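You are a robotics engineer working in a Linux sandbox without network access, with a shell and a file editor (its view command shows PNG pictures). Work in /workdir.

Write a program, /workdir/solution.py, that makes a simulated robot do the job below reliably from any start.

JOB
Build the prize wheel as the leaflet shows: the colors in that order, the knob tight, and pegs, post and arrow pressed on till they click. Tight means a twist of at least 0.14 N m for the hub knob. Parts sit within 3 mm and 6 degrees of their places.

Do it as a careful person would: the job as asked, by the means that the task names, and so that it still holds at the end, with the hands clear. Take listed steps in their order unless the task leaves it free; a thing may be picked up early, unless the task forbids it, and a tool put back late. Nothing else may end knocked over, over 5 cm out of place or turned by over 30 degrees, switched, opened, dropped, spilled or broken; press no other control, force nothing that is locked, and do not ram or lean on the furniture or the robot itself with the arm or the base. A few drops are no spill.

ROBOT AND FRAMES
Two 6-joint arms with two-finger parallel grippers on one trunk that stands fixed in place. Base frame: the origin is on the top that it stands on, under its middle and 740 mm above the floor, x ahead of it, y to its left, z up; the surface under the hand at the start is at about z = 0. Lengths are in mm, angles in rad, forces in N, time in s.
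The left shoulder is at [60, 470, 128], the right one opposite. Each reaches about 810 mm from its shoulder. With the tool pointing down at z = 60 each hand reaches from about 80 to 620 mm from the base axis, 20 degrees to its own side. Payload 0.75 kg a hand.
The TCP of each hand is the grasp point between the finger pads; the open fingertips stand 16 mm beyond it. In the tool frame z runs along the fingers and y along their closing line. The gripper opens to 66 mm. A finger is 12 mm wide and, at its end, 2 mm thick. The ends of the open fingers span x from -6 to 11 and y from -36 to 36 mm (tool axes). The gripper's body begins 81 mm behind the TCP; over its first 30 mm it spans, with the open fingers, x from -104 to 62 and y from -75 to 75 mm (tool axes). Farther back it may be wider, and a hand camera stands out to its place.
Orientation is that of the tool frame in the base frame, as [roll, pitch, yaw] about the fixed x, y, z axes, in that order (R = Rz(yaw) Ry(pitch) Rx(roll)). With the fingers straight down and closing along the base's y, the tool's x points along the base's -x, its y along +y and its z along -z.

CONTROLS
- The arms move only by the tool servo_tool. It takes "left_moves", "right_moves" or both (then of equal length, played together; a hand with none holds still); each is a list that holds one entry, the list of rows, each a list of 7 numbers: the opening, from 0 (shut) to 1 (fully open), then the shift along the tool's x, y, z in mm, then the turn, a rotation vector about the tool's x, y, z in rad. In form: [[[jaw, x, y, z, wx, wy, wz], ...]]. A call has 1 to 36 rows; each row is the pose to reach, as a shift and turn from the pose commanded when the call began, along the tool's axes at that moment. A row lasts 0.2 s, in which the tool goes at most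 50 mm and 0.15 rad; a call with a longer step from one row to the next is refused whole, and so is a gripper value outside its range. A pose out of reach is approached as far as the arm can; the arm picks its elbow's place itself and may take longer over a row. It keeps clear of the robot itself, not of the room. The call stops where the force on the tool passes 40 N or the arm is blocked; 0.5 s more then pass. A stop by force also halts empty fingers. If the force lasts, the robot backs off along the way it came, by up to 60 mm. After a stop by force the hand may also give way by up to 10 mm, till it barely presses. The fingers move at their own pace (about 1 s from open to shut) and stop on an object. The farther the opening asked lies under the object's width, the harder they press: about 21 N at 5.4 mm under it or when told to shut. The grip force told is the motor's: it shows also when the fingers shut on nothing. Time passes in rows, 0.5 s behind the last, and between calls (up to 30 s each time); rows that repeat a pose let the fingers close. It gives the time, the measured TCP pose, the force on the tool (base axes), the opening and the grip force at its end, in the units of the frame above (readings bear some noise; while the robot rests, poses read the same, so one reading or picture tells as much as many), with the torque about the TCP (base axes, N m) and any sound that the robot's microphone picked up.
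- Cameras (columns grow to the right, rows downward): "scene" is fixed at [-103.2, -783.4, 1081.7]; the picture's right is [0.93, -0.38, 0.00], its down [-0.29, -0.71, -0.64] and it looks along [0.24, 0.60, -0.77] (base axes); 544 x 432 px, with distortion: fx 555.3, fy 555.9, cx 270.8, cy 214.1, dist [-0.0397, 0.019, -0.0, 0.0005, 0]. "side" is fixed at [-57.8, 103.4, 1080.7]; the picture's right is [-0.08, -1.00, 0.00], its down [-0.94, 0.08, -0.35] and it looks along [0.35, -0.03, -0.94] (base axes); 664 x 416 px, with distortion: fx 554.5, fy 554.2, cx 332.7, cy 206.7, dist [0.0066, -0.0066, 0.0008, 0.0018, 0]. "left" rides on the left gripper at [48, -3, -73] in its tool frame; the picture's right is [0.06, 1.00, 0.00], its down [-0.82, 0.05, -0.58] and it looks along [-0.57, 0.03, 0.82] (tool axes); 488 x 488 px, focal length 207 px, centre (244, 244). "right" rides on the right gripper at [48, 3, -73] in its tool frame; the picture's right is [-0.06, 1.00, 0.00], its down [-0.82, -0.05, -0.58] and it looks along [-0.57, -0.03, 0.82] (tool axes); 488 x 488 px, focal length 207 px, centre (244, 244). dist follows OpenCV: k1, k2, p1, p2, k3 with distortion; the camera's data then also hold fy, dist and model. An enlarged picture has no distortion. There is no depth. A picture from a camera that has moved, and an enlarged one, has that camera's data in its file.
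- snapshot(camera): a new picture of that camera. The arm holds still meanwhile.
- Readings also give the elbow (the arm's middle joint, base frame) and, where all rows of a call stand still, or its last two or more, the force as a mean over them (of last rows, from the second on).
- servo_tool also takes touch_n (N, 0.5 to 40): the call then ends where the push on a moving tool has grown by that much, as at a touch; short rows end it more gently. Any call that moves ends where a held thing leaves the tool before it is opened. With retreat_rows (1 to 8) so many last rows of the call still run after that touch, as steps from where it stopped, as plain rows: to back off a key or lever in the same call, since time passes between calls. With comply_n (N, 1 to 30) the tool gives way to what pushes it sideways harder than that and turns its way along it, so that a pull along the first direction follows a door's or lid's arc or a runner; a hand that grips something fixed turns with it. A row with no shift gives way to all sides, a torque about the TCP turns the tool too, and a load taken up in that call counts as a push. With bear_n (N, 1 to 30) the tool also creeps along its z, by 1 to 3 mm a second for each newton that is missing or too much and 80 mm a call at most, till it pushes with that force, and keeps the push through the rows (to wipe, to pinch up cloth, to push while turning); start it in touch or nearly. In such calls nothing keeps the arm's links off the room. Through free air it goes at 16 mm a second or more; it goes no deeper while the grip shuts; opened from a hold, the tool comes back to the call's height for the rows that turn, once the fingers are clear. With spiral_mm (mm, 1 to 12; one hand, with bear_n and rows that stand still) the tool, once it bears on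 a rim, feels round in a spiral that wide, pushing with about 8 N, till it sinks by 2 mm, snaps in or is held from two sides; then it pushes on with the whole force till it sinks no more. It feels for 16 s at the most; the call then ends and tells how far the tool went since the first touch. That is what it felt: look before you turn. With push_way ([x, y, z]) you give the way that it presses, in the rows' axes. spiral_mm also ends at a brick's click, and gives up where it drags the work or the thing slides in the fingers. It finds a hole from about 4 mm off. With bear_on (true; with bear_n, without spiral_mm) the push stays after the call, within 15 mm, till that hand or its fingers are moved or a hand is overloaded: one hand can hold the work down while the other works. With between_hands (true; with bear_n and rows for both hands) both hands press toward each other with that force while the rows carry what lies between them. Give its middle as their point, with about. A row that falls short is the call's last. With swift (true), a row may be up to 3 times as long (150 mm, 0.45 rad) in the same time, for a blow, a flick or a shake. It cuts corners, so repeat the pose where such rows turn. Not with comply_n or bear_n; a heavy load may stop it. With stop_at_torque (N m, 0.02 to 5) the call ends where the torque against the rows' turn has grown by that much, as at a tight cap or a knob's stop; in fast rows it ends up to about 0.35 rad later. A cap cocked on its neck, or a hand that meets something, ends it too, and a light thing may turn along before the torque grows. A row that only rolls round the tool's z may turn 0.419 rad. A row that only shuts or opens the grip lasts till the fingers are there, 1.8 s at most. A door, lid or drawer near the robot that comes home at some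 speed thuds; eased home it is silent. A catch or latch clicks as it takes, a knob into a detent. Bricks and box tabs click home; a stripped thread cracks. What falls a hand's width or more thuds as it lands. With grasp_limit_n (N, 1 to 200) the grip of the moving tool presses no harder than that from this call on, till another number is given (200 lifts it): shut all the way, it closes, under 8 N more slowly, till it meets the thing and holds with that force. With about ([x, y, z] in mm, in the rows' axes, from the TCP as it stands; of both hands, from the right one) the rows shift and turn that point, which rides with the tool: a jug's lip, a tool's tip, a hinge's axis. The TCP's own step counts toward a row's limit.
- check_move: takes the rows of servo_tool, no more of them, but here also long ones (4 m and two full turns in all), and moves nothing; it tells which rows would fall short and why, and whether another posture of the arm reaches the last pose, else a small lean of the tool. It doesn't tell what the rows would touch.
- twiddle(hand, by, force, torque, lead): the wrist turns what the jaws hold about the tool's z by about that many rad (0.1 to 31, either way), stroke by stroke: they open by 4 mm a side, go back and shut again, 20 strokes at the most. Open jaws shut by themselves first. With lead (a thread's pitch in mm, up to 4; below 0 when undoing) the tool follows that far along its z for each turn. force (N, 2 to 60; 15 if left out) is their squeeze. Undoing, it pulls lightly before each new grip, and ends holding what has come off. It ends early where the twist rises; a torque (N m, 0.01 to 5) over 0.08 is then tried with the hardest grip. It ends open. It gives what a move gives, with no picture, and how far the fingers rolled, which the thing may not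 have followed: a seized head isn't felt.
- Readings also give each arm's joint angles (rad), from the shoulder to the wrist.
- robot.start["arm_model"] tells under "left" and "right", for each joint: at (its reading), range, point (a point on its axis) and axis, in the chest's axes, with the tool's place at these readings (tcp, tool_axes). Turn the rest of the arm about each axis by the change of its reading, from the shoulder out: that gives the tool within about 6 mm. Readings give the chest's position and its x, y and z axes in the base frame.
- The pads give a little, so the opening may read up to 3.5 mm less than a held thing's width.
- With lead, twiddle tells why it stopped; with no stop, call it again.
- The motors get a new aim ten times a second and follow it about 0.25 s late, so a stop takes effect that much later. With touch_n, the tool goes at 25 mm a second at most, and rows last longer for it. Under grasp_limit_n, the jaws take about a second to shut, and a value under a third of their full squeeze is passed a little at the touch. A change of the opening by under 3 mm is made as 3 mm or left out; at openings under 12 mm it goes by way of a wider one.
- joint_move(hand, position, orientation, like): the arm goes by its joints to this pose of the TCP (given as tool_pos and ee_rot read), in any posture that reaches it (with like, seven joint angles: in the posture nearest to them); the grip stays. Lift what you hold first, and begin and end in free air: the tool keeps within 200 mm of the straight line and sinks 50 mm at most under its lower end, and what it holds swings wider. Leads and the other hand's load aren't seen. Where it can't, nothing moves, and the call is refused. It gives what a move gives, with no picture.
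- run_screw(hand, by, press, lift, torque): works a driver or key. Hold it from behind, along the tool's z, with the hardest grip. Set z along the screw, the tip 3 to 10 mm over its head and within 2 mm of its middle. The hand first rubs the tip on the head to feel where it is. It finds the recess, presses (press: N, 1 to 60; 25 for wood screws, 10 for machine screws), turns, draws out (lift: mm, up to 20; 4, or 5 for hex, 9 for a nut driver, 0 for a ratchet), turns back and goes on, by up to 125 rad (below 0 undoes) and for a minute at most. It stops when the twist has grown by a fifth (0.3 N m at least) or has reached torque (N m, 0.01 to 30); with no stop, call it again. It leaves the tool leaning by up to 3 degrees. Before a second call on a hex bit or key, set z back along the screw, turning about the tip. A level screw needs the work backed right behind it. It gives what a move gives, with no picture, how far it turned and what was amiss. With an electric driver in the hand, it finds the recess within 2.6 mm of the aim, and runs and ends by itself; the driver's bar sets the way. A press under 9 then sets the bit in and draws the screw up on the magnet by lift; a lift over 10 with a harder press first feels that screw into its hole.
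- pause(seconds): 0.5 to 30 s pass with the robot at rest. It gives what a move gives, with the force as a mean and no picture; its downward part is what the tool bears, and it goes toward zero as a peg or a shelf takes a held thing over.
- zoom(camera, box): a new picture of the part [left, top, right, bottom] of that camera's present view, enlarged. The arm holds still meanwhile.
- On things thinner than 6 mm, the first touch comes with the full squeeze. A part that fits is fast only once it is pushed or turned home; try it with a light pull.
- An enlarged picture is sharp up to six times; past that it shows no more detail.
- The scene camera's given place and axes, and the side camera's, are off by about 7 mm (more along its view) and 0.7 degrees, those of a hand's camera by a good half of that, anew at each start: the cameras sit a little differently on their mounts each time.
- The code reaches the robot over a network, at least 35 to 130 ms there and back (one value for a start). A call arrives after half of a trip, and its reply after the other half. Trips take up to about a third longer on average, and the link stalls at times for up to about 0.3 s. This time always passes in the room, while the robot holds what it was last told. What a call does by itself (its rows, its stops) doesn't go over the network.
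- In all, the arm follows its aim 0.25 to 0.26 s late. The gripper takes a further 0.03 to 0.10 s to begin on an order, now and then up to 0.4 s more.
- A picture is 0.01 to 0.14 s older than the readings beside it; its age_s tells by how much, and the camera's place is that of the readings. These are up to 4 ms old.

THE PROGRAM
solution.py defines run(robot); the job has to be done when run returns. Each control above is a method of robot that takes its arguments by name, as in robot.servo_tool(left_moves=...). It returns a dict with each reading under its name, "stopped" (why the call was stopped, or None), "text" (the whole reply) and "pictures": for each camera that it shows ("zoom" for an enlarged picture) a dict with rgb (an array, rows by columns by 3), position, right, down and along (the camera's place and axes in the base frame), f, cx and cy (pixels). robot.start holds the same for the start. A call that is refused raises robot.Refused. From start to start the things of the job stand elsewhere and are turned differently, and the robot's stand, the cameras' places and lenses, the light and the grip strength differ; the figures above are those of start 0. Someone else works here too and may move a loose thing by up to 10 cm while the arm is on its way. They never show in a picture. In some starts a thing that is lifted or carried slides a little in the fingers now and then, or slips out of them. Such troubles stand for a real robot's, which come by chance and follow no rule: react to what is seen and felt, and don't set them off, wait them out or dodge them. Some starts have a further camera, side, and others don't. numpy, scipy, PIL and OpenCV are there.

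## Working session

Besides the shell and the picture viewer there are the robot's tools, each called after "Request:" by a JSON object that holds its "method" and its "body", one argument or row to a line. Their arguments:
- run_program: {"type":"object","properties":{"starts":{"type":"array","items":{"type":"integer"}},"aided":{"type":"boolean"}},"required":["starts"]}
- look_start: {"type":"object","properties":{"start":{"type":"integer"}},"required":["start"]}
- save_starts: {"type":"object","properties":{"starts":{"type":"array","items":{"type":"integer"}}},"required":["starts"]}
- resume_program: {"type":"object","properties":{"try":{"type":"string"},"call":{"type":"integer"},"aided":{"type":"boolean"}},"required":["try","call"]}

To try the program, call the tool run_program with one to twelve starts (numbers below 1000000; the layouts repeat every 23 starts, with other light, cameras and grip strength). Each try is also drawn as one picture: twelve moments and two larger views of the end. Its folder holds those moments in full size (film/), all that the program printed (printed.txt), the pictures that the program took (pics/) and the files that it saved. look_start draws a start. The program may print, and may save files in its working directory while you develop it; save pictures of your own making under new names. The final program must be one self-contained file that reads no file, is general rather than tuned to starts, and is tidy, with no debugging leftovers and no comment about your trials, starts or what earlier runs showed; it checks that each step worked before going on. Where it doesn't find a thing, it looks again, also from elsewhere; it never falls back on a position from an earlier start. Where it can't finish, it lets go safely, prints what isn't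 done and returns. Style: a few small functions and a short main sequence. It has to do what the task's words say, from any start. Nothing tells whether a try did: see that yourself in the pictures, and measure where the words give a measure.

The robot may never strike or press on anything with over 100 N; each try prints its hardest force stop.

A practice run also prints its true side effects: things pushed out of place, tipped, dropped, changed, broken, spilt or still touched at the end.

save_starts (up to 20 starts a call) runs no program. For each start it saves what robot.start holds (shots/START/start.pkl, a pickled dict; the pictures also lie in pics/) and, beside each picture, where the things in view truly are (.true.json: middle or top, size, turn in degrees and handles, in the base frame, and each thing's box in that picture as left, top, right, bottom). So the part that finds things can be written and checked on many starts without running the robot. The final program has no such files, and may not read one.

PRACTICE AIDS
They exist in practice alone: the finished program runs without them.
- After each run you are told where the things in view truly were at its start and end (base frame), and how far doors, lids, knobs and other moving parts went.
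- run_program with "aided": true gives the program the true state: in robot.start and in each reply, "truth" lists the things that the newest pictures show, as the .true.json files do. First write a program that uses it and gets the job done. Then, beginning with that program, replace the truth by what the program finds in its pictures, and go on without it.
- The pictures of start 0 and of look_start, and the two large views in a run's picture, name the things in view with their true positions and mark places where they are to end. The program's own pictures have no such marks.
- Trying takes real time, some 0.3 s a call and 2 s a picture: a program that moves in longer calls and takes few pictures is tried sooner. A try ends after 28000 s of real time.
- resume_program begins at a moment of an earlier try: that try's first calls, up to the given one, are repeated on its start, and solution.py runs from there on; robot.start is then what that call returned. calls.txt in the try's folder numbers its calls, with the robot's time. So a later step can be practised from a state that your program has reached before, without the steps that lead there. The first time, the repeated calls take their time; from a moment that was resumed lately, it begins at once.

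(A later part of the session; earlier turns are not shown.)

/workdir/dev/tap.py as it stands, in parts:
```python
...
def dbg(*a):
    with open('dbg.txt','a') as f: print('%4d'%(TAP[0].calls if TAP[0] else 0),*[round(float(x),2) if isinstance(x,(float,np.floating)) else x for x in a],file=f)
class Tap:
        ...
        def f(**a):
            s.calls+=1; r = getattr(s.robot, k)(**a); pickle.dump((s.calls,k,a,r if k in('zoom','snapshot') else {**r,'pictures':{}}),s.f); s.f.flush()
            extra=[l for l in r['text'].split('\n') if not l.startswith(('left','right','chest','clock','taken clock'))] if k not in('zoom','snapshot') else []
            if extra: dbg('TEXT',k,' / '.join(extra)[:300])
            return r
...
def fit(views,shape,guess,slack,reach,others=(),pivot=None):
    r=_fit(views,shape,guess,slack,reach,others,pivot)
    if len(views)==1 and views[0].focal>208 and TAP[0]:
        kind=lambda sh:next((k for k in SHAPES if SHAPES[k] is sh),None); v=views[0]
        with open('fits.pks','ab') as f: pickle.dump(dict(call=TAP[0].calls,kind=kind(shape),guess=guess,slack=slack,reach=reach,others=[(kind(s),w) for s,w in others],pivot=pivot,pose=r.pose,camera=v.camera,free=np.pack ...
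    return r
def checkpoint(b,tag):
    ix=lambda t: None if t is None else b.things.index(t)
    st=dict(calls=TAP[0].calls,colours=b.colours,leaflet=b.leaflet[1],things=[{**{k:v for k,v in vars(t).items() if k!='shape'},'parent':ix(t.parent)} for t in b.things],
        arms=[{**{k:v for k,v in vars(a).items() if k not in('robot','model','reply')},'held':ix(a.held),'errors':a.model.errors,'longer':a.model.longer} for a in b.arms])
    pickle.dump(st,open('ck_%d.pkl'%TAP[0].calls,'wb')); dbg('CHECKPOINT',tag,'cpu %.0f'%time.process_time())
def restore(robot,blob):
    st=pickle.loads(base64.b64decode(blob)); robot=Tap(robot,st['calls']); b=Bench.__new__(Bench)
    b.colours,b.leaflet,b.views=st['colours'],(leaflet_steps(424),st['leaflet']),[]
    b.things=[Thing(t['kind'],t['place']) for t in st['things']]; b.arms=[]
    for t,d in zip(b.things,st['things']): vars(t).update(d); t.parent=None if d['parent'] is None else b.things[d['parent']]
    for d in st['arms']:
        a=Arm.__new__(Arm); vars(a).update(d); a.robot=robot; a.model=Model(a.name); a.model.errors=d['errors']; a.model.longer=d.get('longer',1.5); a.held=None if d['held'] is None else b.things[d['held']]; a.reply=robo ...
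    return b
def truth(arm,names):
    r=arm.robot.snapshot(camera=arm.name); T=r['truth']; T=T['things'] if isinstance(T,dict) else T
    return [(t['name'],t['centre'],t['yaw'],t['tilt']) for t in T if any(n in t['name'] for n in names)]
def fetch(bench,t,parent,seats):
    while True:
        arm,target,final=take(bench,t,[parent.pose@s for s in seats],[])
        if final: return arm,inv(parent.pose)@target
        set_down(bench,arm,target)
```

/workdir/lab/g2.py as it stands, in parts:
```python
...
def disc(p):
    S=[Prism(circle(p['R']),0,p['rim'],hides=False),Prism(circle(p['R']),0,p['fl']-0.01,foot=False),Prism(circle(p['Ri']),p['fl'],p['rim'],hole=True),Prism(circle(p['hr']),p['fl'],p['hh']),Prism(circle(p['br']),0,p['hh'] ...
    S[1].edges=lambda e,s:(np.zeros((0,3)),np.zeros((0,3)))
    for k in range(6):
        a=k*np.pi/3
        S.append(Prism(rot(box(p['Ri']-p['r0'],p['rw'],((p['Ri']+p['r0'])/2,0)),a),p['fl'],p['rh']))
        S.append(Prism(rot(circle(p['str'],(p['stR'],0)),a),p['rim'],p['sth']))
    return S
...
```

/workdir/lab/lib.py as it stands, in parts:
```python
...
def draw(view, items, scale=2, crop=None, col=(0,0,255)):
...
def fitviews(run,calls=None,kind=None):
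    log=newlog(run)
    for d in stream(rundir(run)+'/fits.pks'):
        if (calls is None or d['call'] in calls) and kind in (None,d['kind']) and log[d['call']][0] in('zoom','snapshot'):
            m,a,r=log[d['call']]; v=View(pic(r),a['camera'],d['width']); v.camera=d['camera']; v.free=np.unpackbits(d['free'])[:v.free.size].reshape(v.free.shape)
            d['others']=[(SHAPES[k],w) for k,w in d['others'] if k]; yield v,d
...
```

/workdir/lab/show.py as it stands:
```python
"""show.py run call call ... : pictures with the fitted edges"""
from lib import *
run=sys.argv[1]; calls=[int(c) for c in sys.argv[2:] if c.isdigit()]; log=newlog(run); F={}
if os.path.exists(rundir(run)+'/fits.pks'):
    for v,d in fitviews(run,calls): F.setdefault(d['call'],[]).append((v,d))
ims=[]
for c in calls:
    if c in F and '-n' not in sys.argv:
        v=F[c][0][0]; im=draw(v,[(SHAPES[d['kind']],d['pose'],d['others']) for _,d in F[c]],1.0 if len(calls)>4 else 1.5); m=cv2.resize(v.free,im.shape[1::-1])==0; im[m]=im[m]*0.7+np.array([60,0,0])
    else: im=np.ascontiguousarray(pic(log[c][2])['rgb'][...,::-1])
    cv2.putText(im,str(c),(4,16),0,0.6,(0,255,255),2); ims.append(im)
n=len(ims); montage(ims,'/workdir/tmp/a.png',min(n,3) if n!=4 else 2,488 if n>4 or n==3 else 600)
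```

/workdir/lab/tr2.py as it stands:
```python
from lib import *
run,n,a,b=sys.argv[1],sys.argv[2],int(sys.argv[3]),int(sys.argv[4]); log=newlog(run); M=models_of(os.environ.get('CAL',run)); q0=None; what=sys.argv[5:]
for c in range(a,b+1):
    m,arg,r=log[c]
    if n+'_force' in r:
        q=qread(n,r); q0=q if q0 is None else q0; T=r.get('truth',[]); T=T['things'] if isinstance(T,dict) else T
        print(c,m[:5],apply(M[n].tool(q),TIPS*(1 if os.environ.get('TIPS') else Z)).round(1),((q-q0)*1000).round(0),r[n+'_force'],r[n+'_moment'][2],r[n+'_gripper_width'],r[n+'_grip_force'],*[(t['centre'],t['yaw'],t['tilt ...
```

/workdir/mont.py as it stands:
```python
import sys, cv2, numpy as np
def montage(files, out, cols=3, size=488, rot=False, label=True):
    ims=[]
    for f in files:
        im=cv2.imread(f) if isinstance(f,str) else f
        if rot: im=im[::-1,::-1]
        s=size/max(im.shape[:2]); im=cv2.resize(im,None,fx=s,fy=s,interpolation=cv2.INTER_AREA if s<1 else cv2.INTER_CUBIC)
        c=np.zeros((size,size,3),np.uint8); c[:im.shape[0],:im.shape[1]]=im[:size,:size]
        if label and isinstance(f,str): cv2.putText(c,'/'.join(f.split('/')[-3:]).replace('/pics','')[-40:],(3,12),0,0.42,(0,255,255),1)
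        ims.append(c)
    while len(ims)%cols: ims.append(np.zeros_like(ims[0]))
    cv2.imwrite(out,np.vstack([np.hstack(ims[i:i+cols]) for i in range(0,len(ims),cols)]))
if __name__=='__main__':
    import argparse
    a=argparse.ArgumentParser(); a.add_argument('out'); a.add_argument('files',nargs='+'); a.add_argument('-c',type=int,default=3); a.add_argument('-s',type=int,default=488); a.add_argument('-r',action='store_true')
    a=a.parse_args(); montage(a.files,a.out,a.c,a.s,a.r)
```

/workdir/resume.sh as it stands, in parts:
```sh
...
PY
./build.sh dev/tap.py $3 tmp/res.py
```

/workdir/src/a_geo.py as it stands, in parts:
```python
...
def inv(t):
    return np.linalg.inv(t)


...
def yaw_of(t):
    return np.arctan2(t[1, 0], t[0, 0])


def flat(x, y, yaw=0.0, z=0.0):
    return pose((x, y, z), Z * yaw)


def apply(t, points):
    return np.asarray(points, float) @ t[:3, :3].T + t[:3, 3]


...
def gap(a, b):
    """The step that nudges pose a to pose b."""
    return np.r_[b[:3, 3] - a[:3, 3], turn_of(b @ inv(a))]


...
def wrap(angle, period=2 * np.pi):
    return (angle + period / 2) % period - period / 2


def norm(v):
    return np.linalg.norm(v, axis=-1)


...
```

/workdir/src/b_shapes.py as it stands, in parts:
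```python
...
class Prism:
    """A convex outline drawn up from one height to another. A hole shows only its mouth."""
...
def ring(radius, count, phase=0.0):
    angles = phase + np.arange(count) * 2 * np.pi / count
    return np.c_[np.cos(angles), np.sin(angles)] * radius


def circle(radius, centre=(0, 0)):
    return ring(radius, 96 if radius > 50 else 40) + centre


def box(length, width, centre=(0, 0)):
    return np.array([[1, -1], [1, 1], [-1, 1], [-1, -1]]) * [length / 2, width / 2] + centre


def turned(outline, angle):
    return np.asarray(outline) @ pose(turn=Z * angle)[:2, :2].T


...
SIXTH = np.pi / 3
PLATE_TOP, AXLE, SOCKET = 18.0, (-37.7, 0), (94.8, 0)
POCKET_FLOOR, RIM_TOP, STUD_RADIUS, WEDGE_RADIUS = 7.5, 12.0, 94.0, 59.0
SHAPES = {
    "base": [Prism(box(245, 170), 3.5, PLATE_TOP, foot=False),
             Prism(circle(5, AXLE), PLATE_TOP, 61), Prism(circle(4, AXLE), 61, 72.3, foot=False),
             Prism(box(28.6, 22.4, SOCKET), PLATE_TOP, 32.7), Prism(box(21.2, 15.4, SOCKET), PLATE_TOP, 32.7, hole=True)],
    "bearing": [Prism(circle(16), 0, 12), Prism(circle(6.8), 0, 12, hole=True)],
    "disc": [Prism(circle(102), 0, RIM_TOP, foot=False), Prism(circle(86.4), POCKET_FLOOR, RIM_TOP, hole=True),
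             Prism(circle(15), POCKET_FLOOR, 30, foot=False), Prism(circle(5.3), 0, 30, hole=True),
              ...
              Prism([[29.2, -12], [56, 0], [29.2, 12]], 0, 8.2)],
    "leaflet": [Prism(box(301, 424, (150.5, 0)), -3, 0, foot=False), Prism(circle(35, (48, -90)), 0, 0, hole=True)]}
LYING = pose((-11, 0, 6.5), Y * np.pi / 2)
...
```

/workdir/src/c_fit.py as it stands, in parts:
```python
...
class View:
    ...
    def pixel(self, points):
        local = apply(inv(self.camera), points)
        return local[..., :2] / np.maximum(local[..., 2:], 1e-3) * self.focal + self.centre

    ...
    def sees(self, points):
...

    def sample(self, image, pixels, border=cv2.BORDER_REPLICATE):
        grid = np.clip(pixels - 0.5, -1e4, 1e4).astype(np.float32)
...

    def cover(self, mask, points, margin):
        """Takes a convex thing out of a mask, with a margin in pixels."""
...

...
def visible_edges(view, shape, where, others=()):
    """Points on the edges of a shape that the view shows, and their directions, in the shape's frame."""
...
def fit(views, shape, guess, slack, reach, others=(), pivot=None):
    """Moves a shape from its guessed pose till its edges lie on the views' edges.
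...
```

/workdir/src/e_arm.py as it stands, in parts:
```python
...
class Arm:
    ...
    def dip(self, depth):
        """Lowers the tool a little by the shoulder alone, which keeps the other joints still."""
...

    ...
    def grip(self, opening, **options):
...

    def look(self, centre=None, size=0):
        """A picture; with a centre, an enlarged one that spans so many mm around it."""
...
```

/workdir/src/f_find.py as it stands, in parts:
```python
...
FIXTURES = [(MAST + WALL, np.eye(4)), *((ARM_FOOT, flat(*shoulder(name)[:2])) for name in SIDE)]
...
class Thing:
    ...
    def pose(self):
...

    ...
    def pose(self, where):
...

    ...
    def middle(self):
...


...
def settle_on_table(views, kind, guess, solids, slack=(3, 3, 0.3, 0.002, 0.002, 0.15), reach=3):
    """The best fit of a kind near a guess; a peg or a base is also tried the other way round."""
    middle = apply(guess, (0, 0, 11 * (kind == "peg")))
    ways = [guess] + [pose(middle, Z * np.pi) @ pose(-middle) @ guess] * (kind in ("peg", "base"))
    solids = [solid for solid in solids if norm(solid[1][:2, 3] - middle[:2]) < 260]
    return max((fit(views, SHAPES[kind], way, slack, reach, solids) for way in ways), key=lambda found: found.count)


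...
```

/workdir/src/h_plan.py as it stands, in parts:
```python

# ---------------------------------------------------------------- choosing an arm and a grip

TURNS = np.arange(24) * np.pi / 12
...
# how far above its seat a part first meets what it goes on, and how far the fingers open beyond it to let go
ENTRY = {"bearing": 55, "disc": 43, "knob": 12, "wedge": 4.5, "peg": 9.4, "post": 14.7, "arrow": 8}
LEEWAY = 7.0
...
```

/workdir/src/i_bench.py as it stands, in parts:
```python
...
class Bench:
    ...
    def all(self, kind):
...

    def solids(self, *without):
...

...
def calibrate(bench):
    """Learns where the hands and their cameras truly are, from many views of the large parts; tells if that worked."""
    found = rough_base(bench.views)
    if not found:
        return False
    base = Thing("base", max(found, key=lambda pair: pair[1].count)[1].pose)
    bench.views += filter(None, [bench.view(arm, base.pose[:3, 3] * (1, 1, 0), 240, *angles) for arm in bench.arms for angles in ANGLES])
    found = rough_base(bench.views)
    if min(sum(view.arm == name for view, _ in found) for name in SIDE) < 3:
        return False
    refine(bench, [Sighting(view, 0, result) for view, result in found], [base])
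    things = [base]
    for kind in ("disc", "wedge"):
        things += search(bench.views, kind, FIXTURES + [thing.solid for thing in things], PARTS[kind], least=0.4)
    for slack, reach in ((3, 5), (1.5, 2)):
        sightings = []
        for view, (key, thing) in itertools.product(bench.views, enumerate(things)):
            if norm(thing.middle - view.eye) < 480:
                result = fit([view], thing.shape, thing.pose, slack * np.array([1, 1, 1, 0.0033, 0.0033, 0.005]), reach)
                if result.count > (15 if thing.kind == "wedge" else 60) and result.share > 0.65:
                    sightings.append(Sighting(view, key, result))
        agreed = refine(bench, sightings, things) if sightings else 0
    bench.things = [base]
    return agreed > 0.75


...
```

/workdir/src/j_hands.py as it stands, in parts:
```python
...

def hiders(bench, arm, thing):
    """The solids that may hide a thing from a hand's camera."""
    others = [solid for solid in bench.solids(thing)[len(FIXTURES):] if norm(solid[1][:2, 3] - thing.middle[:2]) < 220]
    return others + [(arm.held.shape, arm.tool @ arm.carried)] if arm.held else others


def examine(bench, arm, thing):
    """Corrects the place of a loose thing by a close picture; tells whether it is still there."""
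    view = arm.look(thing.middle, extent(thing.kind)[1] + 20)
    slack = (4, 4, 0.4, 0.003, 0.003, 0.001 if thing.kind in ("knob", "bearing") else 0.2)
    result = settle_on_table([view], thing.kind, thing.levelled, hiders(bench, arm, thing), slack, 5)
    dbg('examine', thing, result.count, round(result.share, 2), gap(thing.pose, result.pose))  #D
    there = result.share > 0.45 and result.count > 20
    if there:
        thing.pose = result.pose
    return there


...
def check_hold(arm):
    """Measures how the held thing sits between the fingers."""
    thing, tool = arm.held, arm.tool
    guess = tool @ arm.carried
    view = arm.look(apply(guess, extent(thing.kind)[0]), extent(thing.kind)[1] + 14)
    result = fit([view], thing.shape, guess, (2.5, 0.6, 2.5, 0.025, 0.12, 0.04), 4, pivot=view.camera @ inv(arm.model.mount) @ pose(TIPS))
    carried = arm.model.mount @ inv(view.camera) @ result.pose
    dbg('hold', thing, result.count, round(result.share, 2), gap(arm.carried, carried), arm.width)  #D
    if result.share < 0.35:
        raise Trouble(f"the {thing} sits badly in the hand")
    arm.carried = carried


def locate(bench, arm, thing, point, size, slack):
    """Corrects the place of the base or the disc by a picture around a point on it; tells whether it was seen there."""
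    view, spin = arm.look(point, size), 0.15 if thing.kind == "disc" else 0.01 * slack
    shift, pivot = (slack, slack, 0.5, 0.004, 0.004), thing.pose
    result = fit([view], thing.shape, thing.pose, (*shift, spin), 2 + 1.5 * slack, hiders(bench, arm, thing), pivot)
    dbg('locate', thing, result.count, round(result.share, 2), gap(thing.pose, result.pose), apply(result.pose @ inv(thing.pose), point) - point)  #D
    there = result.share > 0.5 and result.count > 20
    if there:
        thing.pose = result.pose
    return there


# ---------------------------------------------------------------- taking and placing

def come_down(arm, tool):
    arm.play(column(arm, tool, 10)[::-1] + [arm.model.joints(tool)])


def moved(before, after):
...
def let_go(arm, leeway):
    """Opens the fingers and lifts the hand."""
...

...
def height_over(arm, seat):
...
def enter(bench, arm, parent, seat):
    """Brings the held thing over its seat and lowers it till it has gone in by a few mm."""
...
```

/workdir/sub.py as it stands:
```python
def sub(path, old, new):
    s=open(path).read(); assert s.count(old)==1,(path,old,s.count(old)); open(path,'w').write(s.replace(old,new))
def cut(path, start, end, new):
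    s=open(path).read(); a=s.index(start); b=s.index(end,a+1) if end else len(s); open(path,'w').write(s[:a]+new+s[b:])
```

Request:
{"method": "resume_program", "body": {
  "try": "018_start0",
  "call": 192,
  "aided": true
}}

```text
start 0: the program crashed; ended at 664 s after 160 calls; force stops 0; side effects: none; picture: runs/023_start0/film.png
truly, at the start (base frame, mm): wheel base middle [324.0, 51.0, 37.0], turned -95.0 degrees; thrust bearing middle [53.0, 115.0, 6.0], turned -16.0 degrees; prize wheel disc middle [381.0, 354.0, 15.0], turned -94.0 degrees; red wedge middle [137.0, -272.0, 7.0], turned 130.0 degrees; blue wedge middle [369.0, -173.0, 7.0], turned 117.0 degrees; yellow wedge middle [282.0, -290.0, 7.0], turned 101.0 degrees; purple wedge middle [434.0, -289.0, 7.0], turned -62.0 degrees; orange wedge middle [476.0, -113.0, 7.0], turned -95.0 degrees; green wedge middle [130.0, -76.0, 7.0], turned 77.0 degrees; wheel peg middle [195.0, 186.0, 7.0], turned 112.0 degrees; wheel peg middle [123.0, 103.0, 7.0], turned 83.0 degrees; wheel peg middle [486.0, -13.0, 7.0], turned 56.0 degrees; wheel peg middle [366.0, 213.0, 7.0], turned 80.0 degrees; wheel peg middle [520.0, 87.0, 7.0], turned -51.0 degrees; wheel peg middle [491.0, 35.0, 7.0], turned 142.0 degrees; hub knob middle [117.0, 287.0, 11.0], turned -166.0 degrees
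truly, at the end (base frame, mm): wheel base middle [324.0, 51.0, 37.0], turned -95.0 degrees; prize wheel disc middle [328.0, 88.0, 45.0], turned -153.0 degrees; red wedge middle [137.0, -272.0, 7.0], turned 130.0 degrees; blue wedge middle [369.0, -173.0, 7.0], turned 117.0 degrees; yellow wedge middle [355.0, 35.0, 44.0], turned 26.0 degrees; purple wedge middle [434.0, -289.0, 7.0], turned -62.0 degrees; orange wedge middle [476.0, -113.0, 7.0], turned -95.0 degrees; green wedge middle [50.0, -54.0, 7.0], turned 75.0 degrees; wheel peg middle [195.0, 186.0, 7.0], turned 112.0 degrees; wheel peg middle [123.0, 103.0, 7.0], turned 83.0 degrees; wheel peg middle [486.0, -13.0, 7.0], turned 56.0 degrees; wheel peg middle [366.0, 213.0, 7.0], turned 80.0 degrees; wheel peg middle [520.0, 87.0, 7.0], turned -51.0 degrees; wheel peg middle [491.0, 35.0, 7.0], turned 142.0 degrees; hub knob middle [328.0, 88.0, 72.0], turned -141.0 degrees; pointer post middle [176.0, 380.0, 31.0], turned -66.0 degrees
Traceback (most recent call last):
  File "solution.py", line 1442, in run
    go(restore(robot,BLOB))
    ~~^^^^^^^^^^^^^^^^^^^^^
  File "solution.py", line 1436, in go
    arm,seat=fetch(bench,t,disc,[flat(0,0,a)@pose((85.3,0,7.5),Y*0.1)@pose(-X*25.5)])
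             ~~~~~^^^^^^^^^^^^^^^^^^^^^^^^^^^^^^^^^^^^^^^^^^^^^^^^^^^^^^^^^^^^^^^^^^^
  File "solution.py", line 1427, in fetch
    arm,target,final=take(bench,t,[parent.pose@s for s in seats],[])
                     ~~~~^^^^^^^^^^^^^^^^^^^^^^^^^^^^^^^^^^^^^^^^^^^
  File "solution.py", line 1262, in take
    arm, grip, target, final = plan(bench.room(thing), bench.arms, thing, seats, shunned)
                               ~~~~^^^^^^^^^^^^^^^^^^^^^^^^^^^^^^^^^^^^^^^^^^^^^^^^^^^^^^
  File "solution.py", line 1022, in plan
    raise Trouble(f"no hand can {'mount' if firsts else 'take'} the {thing}")
<run_path>.Trouble: no hand can take the green wedge
```

```bash
cd /workdir && cat runs/023_start0/dbg.txt | cut -c1-250
```

```text
 196   roll 6.83 -0.01 33.3 [336.17  89.7   89.61]
 204 hover 2 3.75 [0.08 0.61 0.01]
 209   roll 5.72 0.04 32.1 [336.35  89.11  82.98]
 215 hover 0 2.53 [ 0.23  0.03 -0.  ]
 220   roll 4.6 0.12 31.2 [335.43  89.68  80.35]
 226 hover 0 2.53 [0.14 0.32 0.01]
 231   roll 3.49 0.02 31.5 [335.72  89.56  79.26]
 237 hover 0 1.85 [0.11 0.3  0.01]
 242   roll 2.38 0.05 30.9 [335.52  89.64  77.75]
 248 hover 0 2.78 [0.07 0.62 0.01]
 253   roll 1.26 0.04 31.2 [335.92  89.53  77.06]
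 259 hover 0 2.17 [-0.16  0.09  0.  ]
 289   roll 0.15 0.05 31.5 [335.8   89.61  75.15]
 295 hover 0 2.27 [ 0.25 -0.01 -0.  ]
 303   roll -0.06 0.17 30.9 [334.6   89.91  75.44]
 304   roll -0.09 0.22 30.9 [334.61  89.91  75.45]
 305   roll -0.12 0.26 30.9 [334.61  90.    75.45]
 309 hover 0 2.48 [ 0.67 -0.33 -0.02]
 311   roll -0.15 0.29 33.0 [335.21  90.02  76.03]
 312   roll -0.18 0.24 31.5 [335.01  90.02  75.63]
 313   roll -0.21 0.74 30.9 [334.91  89.71  75.34]
 317 [('wheel base', [324.0, 51.0, 37.0], -95.0, 0), ('prize wheel disc', [328.0, 89.0, 45.0], -152.0, 0), ('hub knob', [328.0, 88.0, 72.0], -141.0, 0)]
 317 CHECKPOINT knob cpu 2
 317 plan yellow wedge right 2 0.2 1.2
 320 examine yellow wedge 204 1.0 [-0.64 -0.78  0.67  0.    0.   -0.01]
 323 examine yellow wedge 208 0.95 [-0.39  0.36 -0.05 -0.01  0.    0.  ]
 325 hover 1 2.61 [0.27 0.45 0.04]
 327 sink [ 0.03 -0.42 -0.31]
 328 grip 50.4 21.3
 330 hold yellow wedge 192 0.96 [-1.81 -0.19 -0.12 -0.01 -0.01 -0.  ] 50.4
 332 locate disc 169 0.61 [-0.18  0.47 -0.28 -0.01 -0.    0.01] [-0.19  0.59 -0.28]
 334 hold yellow wedge 188 0.93 [ 0.22  0.04 -0.23  0.01  0.01  0.  ] 50.4
 335 locate disc 153 0.59 [-0.55 -0.34  0.78  0.01 -0.    0.02] [ 0.23 -0.02  0.56]
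 337 hover 1 3.73 [ 0.05 -0.4  -0.04]
 338 dip 2.86 [0.28 0.36]
 339 down 0.39 [-7.9, -15.4, -0.1]
 340 CHECKPOINT in cpu 3
 344 [('wheel base', [324.0, 51.0, 37.0], -95.0, 0), ('prize wheel disc', [328.0, 88.0, 45.0], -153.0, 0), ('yellow wedge', [355.0, 35.0, 44.0], 26.0, 0)]
 344 CHECKPOINT wedge cpu 3
 344 plan green wedge left 7 0.0 0.6
 347 examine green wedge 210 0.99 [ 0.81  0.31  0.2  -0.    0.   -0.  ]
 350 examine green wedge 5 0.02 [-0.3   0.2  -0.38  0.   -0.    0.03]
 352 found again green wedge [138.59 -74.32   0.  ] [ 57.96 -52.87   7.  ] 0.97
```

```bash
cd /workdir/lab && python3 show.py 023 332 335 340 343 350 352
```

```text
(no output)
```

View /workdir/tmp/a.png

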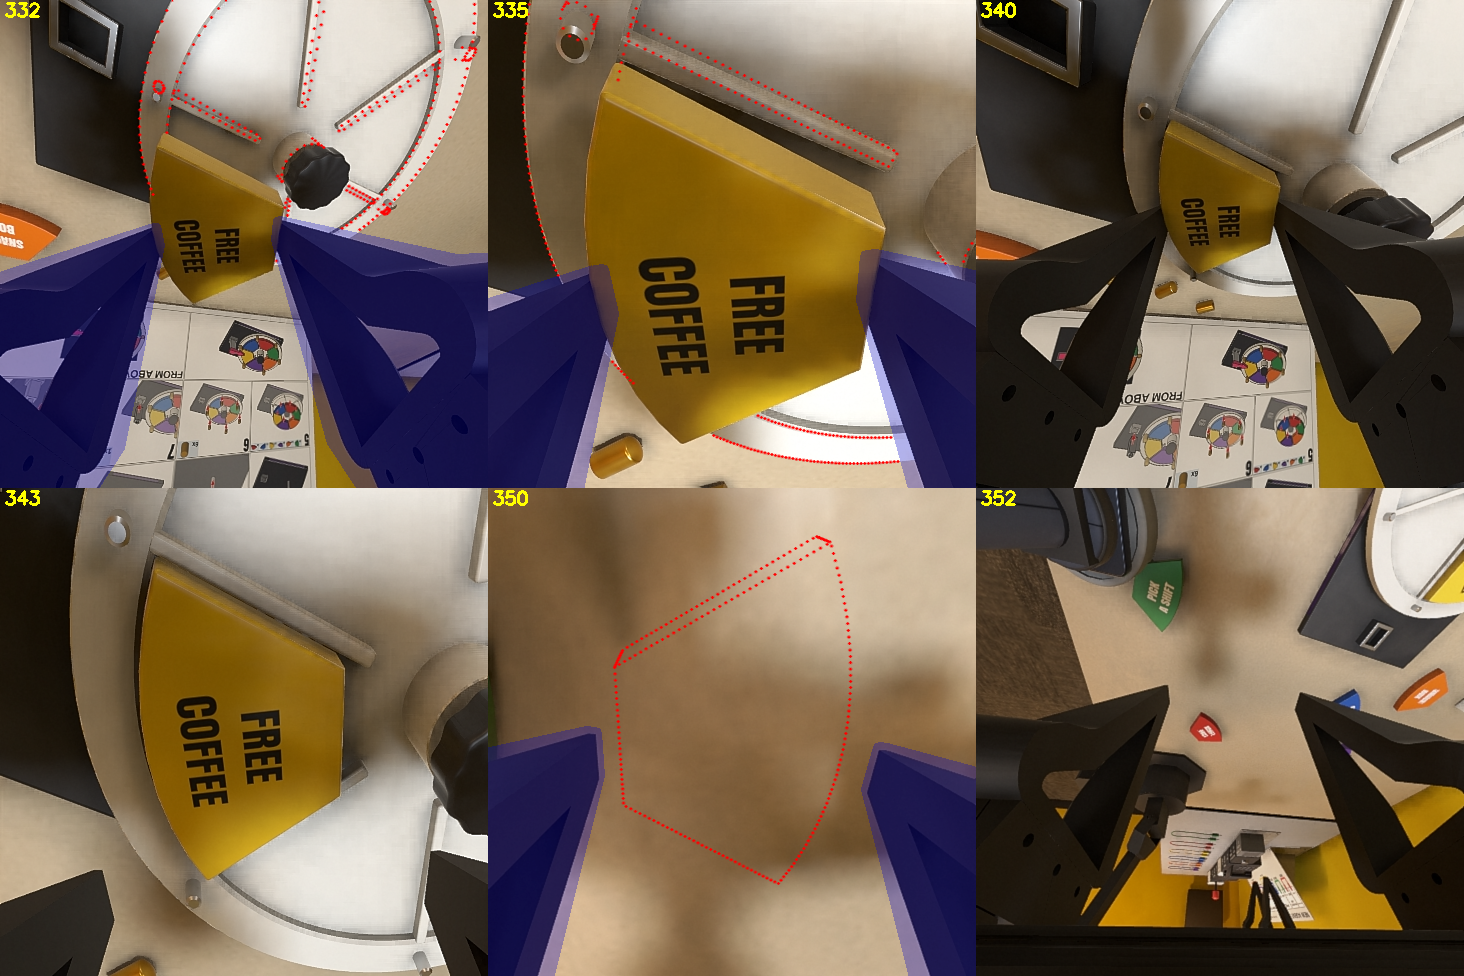

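```bash
cd /workdir
python3 - <<'E'
from sub import *
s=open('src/c_fit.py').read()
s+='''

def best_spin(views, solids, others):
    """The turn of the first solid about its z, with the other solids riding on it, that lays their edges best on the views'."""
    angles, hub = np.arange(-SIXTH / 2, SIXTH / 2, 0.004), solids[0][1]
    turns, scores = np.array([hub @ flat(0, 0, angle) @ inv(hub) for angle in angles]), np.zeros(len(angles))
    for view, solid in itertools.product(views, solids):
        points, ways = visible_edges(view, *solid, [other for other in solids + others if other is not solid])
        if len(points):
            pixels, ahead = (view.pixel(np.array([apply(where, p) for where in turns @ solid[1]])) for p in (points, points + ways))
            across = (ahead - pixels)[..., ::-1] * [1, -1]
            across *= np.maximum(0.4, 1 / (norm(across)[..., None] + 1e-9))
            slopes = norm(view.sample(view.smooth, pixels + across) - view.sample(view.smooth, pixels - across))
            scores += (slopes / (slopes + 12)).sum(1)
    return turns[ndimage.gaussian_filter1d(scores, 1).argmax()]


def fit_disc(views, guess, slack, reach, others=(), riders=(), pivot=None):
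    """Fits the disc by its round edges, then finds how it is spun, then fits all of it. Riders are placed in its frame."""
    def carried(where):
        return [(shape, where @ place) for shape, place in riders]

    shape = SHAPES["disc"]
    where = fit(views, shape[:4], guess, slack, reach, [*others, *carried(guess)], pivot).pose
    where = best_spin(views, [(shape, where), *carried(where)], list(others)) @ where
    return fit(views, shape, where, slack, 1.2, [*others, *carried(where)], pivot)
'''
open('src/c_fit.py','w').write(s)
E
cat > lab/sp.py <<'E'
from lib import *
import time
ims=[]
for run in sys.argv[1:]:
  for v,d in fitviews(run,None,'disc'):
    t=time.time(); r=fit_disc([v],d['guess'],d['slack'],d['reach'],d['others'],(),d['pivot'])
    print(d['call'],d['kind'],r.count,'%.2f %.1fs'%(r.share,time.time()-t),gap(d['pose'],r.pose).round(3),np.degrees(yaw_of(r.pose)).round(1)); ims.append(draw(v,[(SHAPES['disc'],r.pose,d['others'])],1))
montage(ims[:6],'/workdir/tmp/a.png',3,488)
E
cd lab; python3 sp.py 014_start0 023
```

```text
127 disc 496 0.83 0.4s [-0.435 -0.194  0.832 -0.003  0.003  0.052] 26.2
130 disc 337 0.76 0.2s [-0.303  0.219  0.109  0.001 -0.001  0.045] 26.2
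134 disc 318 0.79 0.2s [-0.33  -0.084  0.364 -0.008  0.003  0.041] 25.7
138 disc 307 0.77 0.2s [-0.577  0.224  0.223  0.     0.002  0.049] -32.7
332 disc 227 0.82 0.2s [-0.463  0.032  0.806  0.007 -0.     0.052] -31.9
335 disc 190 0.72 0.2s [0.132 0.056 0.231 0.002 0.003 0.036] -31.9
```

View /workdir/tmp/a.png

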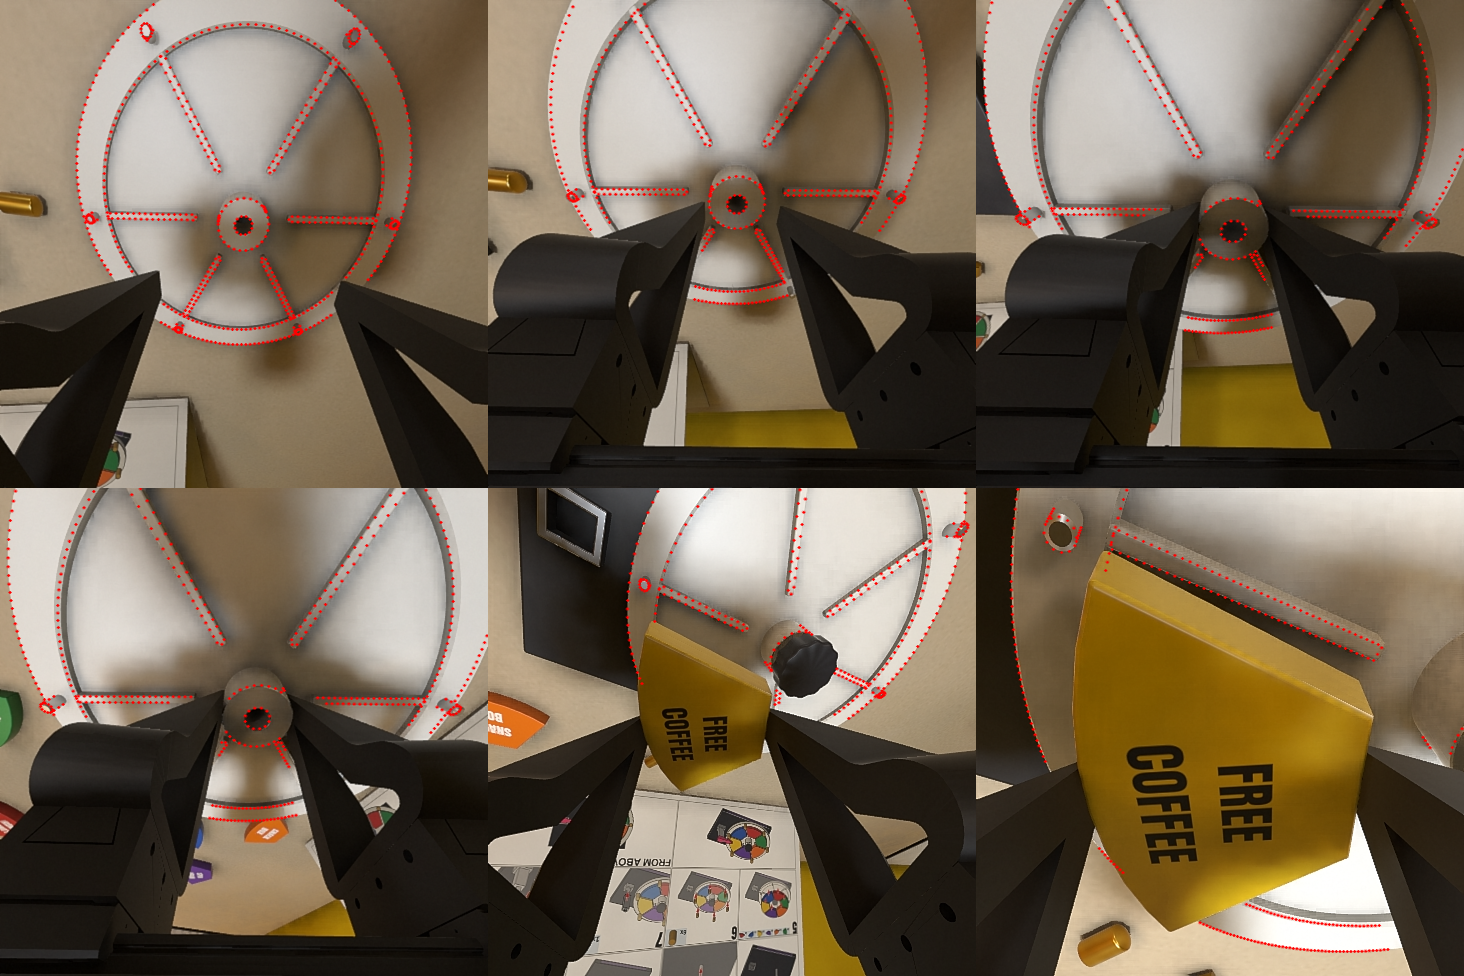

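```bash
cd /workdir/lab && cat > sp2.py <<'E'
from lib import *
ims=[]
for run,calls in (('014_start0',[134]),('023',[335])):
  for v,d in fitviews(run,calls,'disc'):
    r=fit_disc([v],d['guess'],d['slack'],d['reach'],d['others'],(),d['pivot'])
    v.rgb=np.clip(255*(v.rgb/255.)**0.7,0,255).astype('uint8')
    im=draw(v,[(SHAPES['disc'],r.pose,d['others'])],3)
    ims+=[im[200:800,0:600],im[0:600,860:1460]] if d['call']==134 else [im[0:600,60:660],im[860:1460,600:1200]]
montage(ims,'/workdir/tmp/a.png',2,600)
E
python3 sp2.py
```

```text
(no output)
```

View /workdir/tmp/a.png

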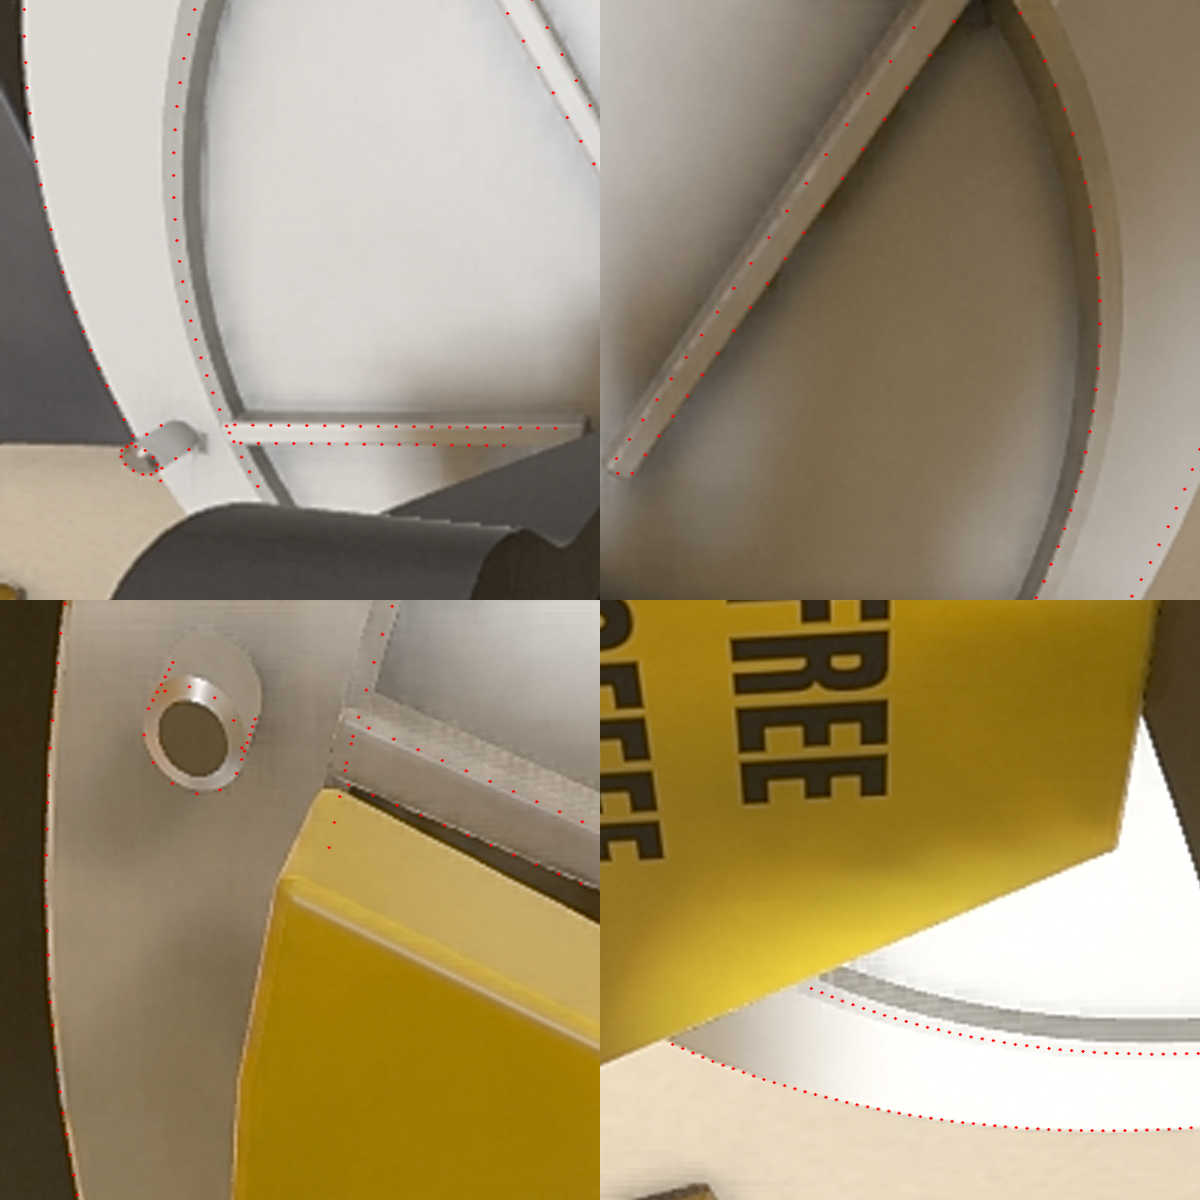

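```bash
cd /workdir/lab && cat > sp3.py <<'E'
from lib import *
data=[]
S=SHAPES['disc']; S2=[S[0],*S[2:]]
for run in ('014_start0','023'):
  for v,d in fitviews(run,None,'disc'):
    r=fit_disc([v],d['guess'],d['slack'],d['reach'],d['others'],(),d['pivot'])
    r=fit([v],S2,r.pose,(1,1,1,.01,.01,.01),1,d['others'])
    m=v.free.copy()
    for s,w in d['others']:
        if s is not SHAPES['base'] and s is not SHAPES['bearing']:
            for p in s: v.cover(m,apply(w,p.points),3)
    v.free=m; data.append((v,r.pose))
def score(P,W):
    tot=0;n=0
    for v,T in data:
        px=v.pixel(apply(T,P)); a=(v.pixel(apply(T,P+W*.1))-px)[:,::-1]*[1,-1]; a/=norm(a)[:,None]; ok=v.sees(apply(T,P))
        s=norm(v.sample(v.smooth,(px+a*.7)[None])-v.sample(v.smooth,(px-a*.7)[None]))[0]; tot+=(s/(s+15))[ok].sum(); n+=ok.sum()
    return tot/n
def circ(r,z,cs=[(0,0)],n=200):
    u=ring(1,n); return np.concatenate([np.insert(u*r+c,2,z,1) for c in cs]),np.concatenate([np.insert(u[:,::-1]*[1,-1],2,0,1) for c in cs])
def peaks(name,f,A,B):
    M=np.array([[score(*f(a,b)) for b in B] for a in A]); pk=np.argwhere(M==ndimage.maximum_filter(M,5))
    print(name,[(round(A[i],2),round(B[j],2),round(float(M[i,j]),2)) for i,j in sorted(pk,key=lambda p:-M[tuple(p)])[:5]])
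peaks('wall',circ,np.arange(83.5,89,.15),np.arange(6,13,.25))
peaks('stud',lambda r,z:circ(r,z,ring(94,6),24),np.arange(1,3,.1),np.arange(18,23,.2))
peaks('studR',lambda R,z:circ(1.7,z,ring(R,6),24),np.arange(92.5,95.5,.1),np.arange(18,23,.2))
peaks('hub',lambda r,z:circ(r,z,n=60),np.arange(13,16.5,.1),np.arange(27,32,.2))
peaks('bore',lambda r,z:circ(r,z,n=40),np.arange(4,8,.1),np.arange(27,32,.2))
def rib(w,z):
    P=np.array([(x,s*w,z) for x in np.arange(33,84,2) for s in(1,-1)]); return np.concatenate([apply(flat(0,0,k*SIXTH),P) for k in range(6)]),np.concatenate([np.tile(flat(0,0,k*SIXTH)[:3,0],(len(P),1)) for k in range(6)])
peaks('rib',rib,np.arange(0.8,2.6,.1),np.arange(6.5,13,.25))
E
python3 sp3.py | sed 's/np.float64//g'
```

```text
wall [((86.05), (10.5), 0.76), ((85.9), (7.25), 0.69), ((88.6), (6.0), 0.54), ((87.4), (12.25), 0.52)]
stud [((1.9), (22.4), 0.63), ((2.5), (21.4), 0.62), ((1.7), (20.4), 0.54), ((2.7), (18.0), 0.49)]
studR [((93.9), (22.4), 0.63), ((94.0), (20.4), 0.54), ((93.1), (21.0), 0.52)]
hub [((14.8), (30.6), 0.61)]
bore [((5.3), (30.2), 0.78)]
rib [((1.7), (11.5), 0.62), ((2.5), (9.0), 0.51), ((0.8), (6.5), 0.42)]
```

```bash
cd /workdir && python3 - <<'E'
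from sub import *
cut('src/b_shapes.py','''    "disc": [Prism(circle(102)''','''    "knob":''','''    "disc": [Prism(circle(102), 0, 10.5, top=False, foot=False), mouth(102, RIM_TOP), mouth(86, 10.5),
             Prism(circle(15), POCKET_FLOOR, 30.2, foot=False), mouth(5.3, 30.2),
             *(Prism(turned(box(56, 3.4, (58, 0)), k * SIXTH), POCKET_FLOOR, 11.6, foot=False) for k in range(6)),
             *(Prism(circle(2.5, stud), RIM_TOP, 21.4, foot=False) for stud in STUDS), *(mouth(1.9, 22.3, stud) for stud in STUDS)],
''')
sub('src/b_shapes.py','''POCKET_FLOOR, RIM_TOP, STUD_RADIUS, WEDGE_RADIUS = 7.5, 12.0, 94.0, 59.0''','''POCKET_FLOOR, RIM_TOP, STUDS, WEDGE_RADIUS = 7.2, 12.0, ring(94, 6), 59.0''')
sub('src/b_shapes.py','''def turned(outline''','''def mouth(radius, height, centre=(0, 0)):
    return Prism(circle(radius, centre), height, height, hole=True)


def turned(outline''')
sub('src/b_shapes.py','''Prism(circle(6.8), 0, 12, hole=True)''','''mouth(6.8, 12)''')
sub('src/b_shapes.py','''Prism(circle(35, (48, -90)), 0, 0, hole=True)''','''mouth(35, 0, (48, -90))''')
sub('src/c_fit.py','''shape[:4]''','''shape[:5]''')
sub('src/c_fit.py','''def fit_disc(views, guess, slack, reach, others=(), riders=(), pivot=None):
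    """Fits the disc by its round edges, then finds how it is spun, then fits all of it. Riders are placed in its frame."""
    def carried(where):
        return [(shape, where @ place) for shape, place in riders]

    shape = SHAPES["disc"]
''','''def fit_part(views, kind, guess, slack, reach, others=(), pivot=None, riders=()):
    """Fits a part. The disc is fitted by its round edges, then spun into place with the riders on it, then fitted whole."""
    def carried(where):
        return [(solid, where @ place) for solid, place in riders]

    shape = SHAPES[kind]
    if kind != "disc":
        return fit(views, shape, guess, slack, reach, [*others, *carried(guess)], pivot)
''')
sub('src/f_find.py','''fit(views, SHAPES[kind], way, slack, reach, solids)''','''fit_part(views, kind, way, slack, reach, solids)''')
sub('src/i_bench.py','''fit([view], thing.shape, thing.pose, slack''','''fit_part([view], thing.kind, thing.pose, slack''')
sub('src/j_hands.py','''fit([view], thing.shape, guess, (2.5''','''fit_part([view], thing.kind, guess, (2.5''')
cut('src/j_hands.py','def hiders(','def examine(','''def hiders(bench, arm, thing, *without):
    """The solids that may hide a thing from a hand's camera."""
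    others = [solid for solid in bench.solids(thing, *without)[len(FIXTURES):] if norm(solid[1][:2, 3] - thing.middle[:2]) < 220]
    return others + [(arm.held.shape, arm.tool @ arm.carried)] if arm.held else others


''')
cut('src/j_hands.py','def locate(','# -------','''def locate(bench, arm, thing, point, size, slack):
    """Corrects the place of the base or the mounted disc by a picture around a point; tells whether it was seen there."""
    base, view = bench.all("base")[0], arm.look(point, size)
    base.pose = base.levelled
    if thing.parent:
        thing.place = flat(*AXLE, yaw_of(thing.place), 30)
    riders = [rider for rider in bench.things if rider.parent is thing]
    result = fit_part([view], thing.kind, thing.pose, (slack, slack, 0.7, 0.005, 0.005, 0.01 * slack), 2 + 1.5 * slack,
                      hiders(bench, arm, thing, *riders), riders=[(rider.shape, rider.place) for rider in riders])
    dbg('locate', thing, result.count, round(result.share, 2), gap(thing.pose, result.pose), apply(result.pose @ inv(thing.pose), point) - point)  #D
    there = result.share > 0.5 and result.count > 20
    if there:
        base.pose = pose(gap(thing.pose, result.pose)[:3]) @ base.pose
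        thing.pose = result.pose
    return there


''')
sub('src/h_plan.py','"peg": 9.4','"peg": 10.3')
sub('dev/tap.py',"""for t,d in zip(b.things,st['things']): vars(t).update(d)""","""for t,d in zip(b.things,st['things']): vars(t).update(d)""")
sub('dev/tap.py',"""kind=lambda sh:next((k for k in SHAPES if SHAPES[k] is sh),None); v=views[0]""","""kind=lambda sh:next((k for k in SHAPES if SHAPES[k] is sh),None); v=views[0]
        if kind(shape) is None: return r""")
sub('dev/tap.py',"""def truth(arm,names):
    r=arm.robot.snapshot(camera=arm.name); T=r['truth']""","""def truth(arm,names):
    r=arm.reply; T=r['truth']""")
E
cat > dev/e19.py <<'E'
def go(bench):
    base=bench.all('base')[0]; disc=bench.all('disc')[0]; bench.all('wedge')[1].pose=flat(58,-53,np.radians(75-90))
    t=min(bench.all('peg'),key=lambda t:norm(t.middle[:2]-(200,186)))
    k=np.argmin(abs(wrap(yaw_of(disc.place)+np.arange(6)*SIXTH+SIXTH)))
    arm,seat=fetch(bench,t,disc,[flat(*STUDS[k],a,12) for a in TURNS]); checkpoint(bench,'held')
    enter(bench,arm,disc,seat)
    for d in (3,3,3):
        arm.dip(d); dbg('down',height_over(arm,disc.pose@seat),arm.reply[arm.name+'_force'])
    check_hold(arm); checkpoint(bench,'in')
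    let_go(arm,8); t.parent=disc; t.place=seat; arm.look(t.middle,60)
    dbg(truth(arm,['peg','base','disc'])); checkpoint(bench,'peg')
E
./resume.sh 023_start0 344 dev/e19.py
```

```text
023_start0
```

Request:
{"method": "resume_program", "body": {
  "try": "023_start0",
  "call": 344,
  "aided": true
}}

```text
start 0: the program crashed; ended at 645 s after 0 calls; force stops 0; side effects: none; picture: runs/024_start0/film.png
truly, at the start (base frame, mm): wheel base middle [324.0, 51.0, 37.0], turned -95.0 degrees; thrust bearing middle [53.0, 115.0, 6.0], turned -16.0 degrees; prize wheel disc middle [381.0, 354.0, 15.0], turned -94.0 degrees; red wedge middle [137.0, -272.0, 7.0], turned 130.0 degrees; blue wedge middle [369.0, -173.0, 7.0], turned 117.0 degrees; yellow wedge middle [282.0, -290.0, 7.0], turned 101.0 degrees; purple wedge middle [434.0, -289.0, 7.0], turned -62.0 degrees; orange wedge middle [476.0, -113.0, 7.0], turned -95.0 degrees; green wedge middle [130.0, -76.0, 7.0], turned 77.0 degrees; wheel peg middle [195.0, 186.0, 7.0], turned 112.0 degrees; wheel peg middle [123.0, 103.0, 7.0], turned 83.0 degrees; wheel peg middle [486.0, -13.0, 7.0], turned 56.0 degrees; wheel peg middle [366.0, 213.0, 7.0], turned 80.0 degrees; wheel peg middle [520.0, 87.0, 7.0], turned -51.0 degrees; wheel peg middle [491.0, 35.0, 7.0], turned 142.0 degrees; hub knob middle [117.0, 287.0, 11.0], turned -166.0 degrees
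truly, at the end (base frame, mm): wheel base middle [324.0, 51.0, 37.0], turned -95.0 degrees; prize wheel disc middle [328.0, 88.0, 45.0], turned -153.0 degrees; red wedge middle [137.0, -272.0, 7.0], turned 130.0 degrees; blue wedge middle [369.0, -173.0, 7.0], turned 117.0 degrees; yellow wedge middle [355.0, 35.0, 44.0], turned 26.0 degrees; purple wedge middle [434.0, -289.0, 7.0], turned -62.0 degrees; orange wedge middle [476.0, -113.0, 7.0], turned -95.0 degrees; green wedge middle [130.0, -76.0, 7.0], turned 77.0 degrees; wheel peg middle [195.0, 186.0, 7.0], turned 112.0 degrees; wheel peg middle [123.0, 103.0, 7.0], turned 83.0 degrees; wheel peg middle [486.0, -13.0, 7.0], turned 56.0 degrees; wheel peg middle [366.0, 213.0, 7.0], turned 80.0 degrees; wheel peg middle [520.0, 87.0, 7.0], turned -51.0 degrees; wheel peg middle [491.0, 35.0, 7.0], turned 142.0 degrees; hub knob middle [328.0, 88.0, 72.0], turned -141.0 degrees; pointer post middle [176.0, 380.0, 31.0], turned -66.0 degrees
Traceback (most recent call last):
  File "solution.py", line 1481, in run
    go(restore(robot,BLOB))
    ~~^^^^^^^^^^^^^^^^^^^^^
  File "solution.py", line 1472, in go
    arm,seat=fetch(bench,t,disc,[flat(*STUDS[k],a,12) for a in TURNS]); checkpoint(bench,'held')
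             ~~~~~^^^^^^^^^^^^^^^^^^^^^^^^^^^^^^^^^^^^^^^^^^^^^^^^^^^^
  File "solution.py", line 1465, in fetch
    arm,target,final=take(bench,t,[parent.pose@s for s in seats],[])
                     ~~~~^^^^^^^^^^^^^^^^^^^^^^^^^^^^^^^^^^^^^^^^^^^
  File "solution.py", line 1299, in take
    arm, grip, target, final = plan(bench.room(thing), bench.arms, thing, seats, shunned)
                               ~~~~^^^^^^^^^^^^^^^^^^^^^^^^^^^^^^^^^^^^^^^^^^^^^^^^^^^^^^
  File "solution.py", line 1064, in plan
    raise Trouble(f"no way to bring the {thing} to its seat")
<run_path>.Trouble: no way to bring the peg to its seat
```

```bash
cd /workdir && cat runs/024_start0/dbg.txt | cut -c1-350
```

```text
cat: runs/024_start0/dbg.txt: No such file or directory
```

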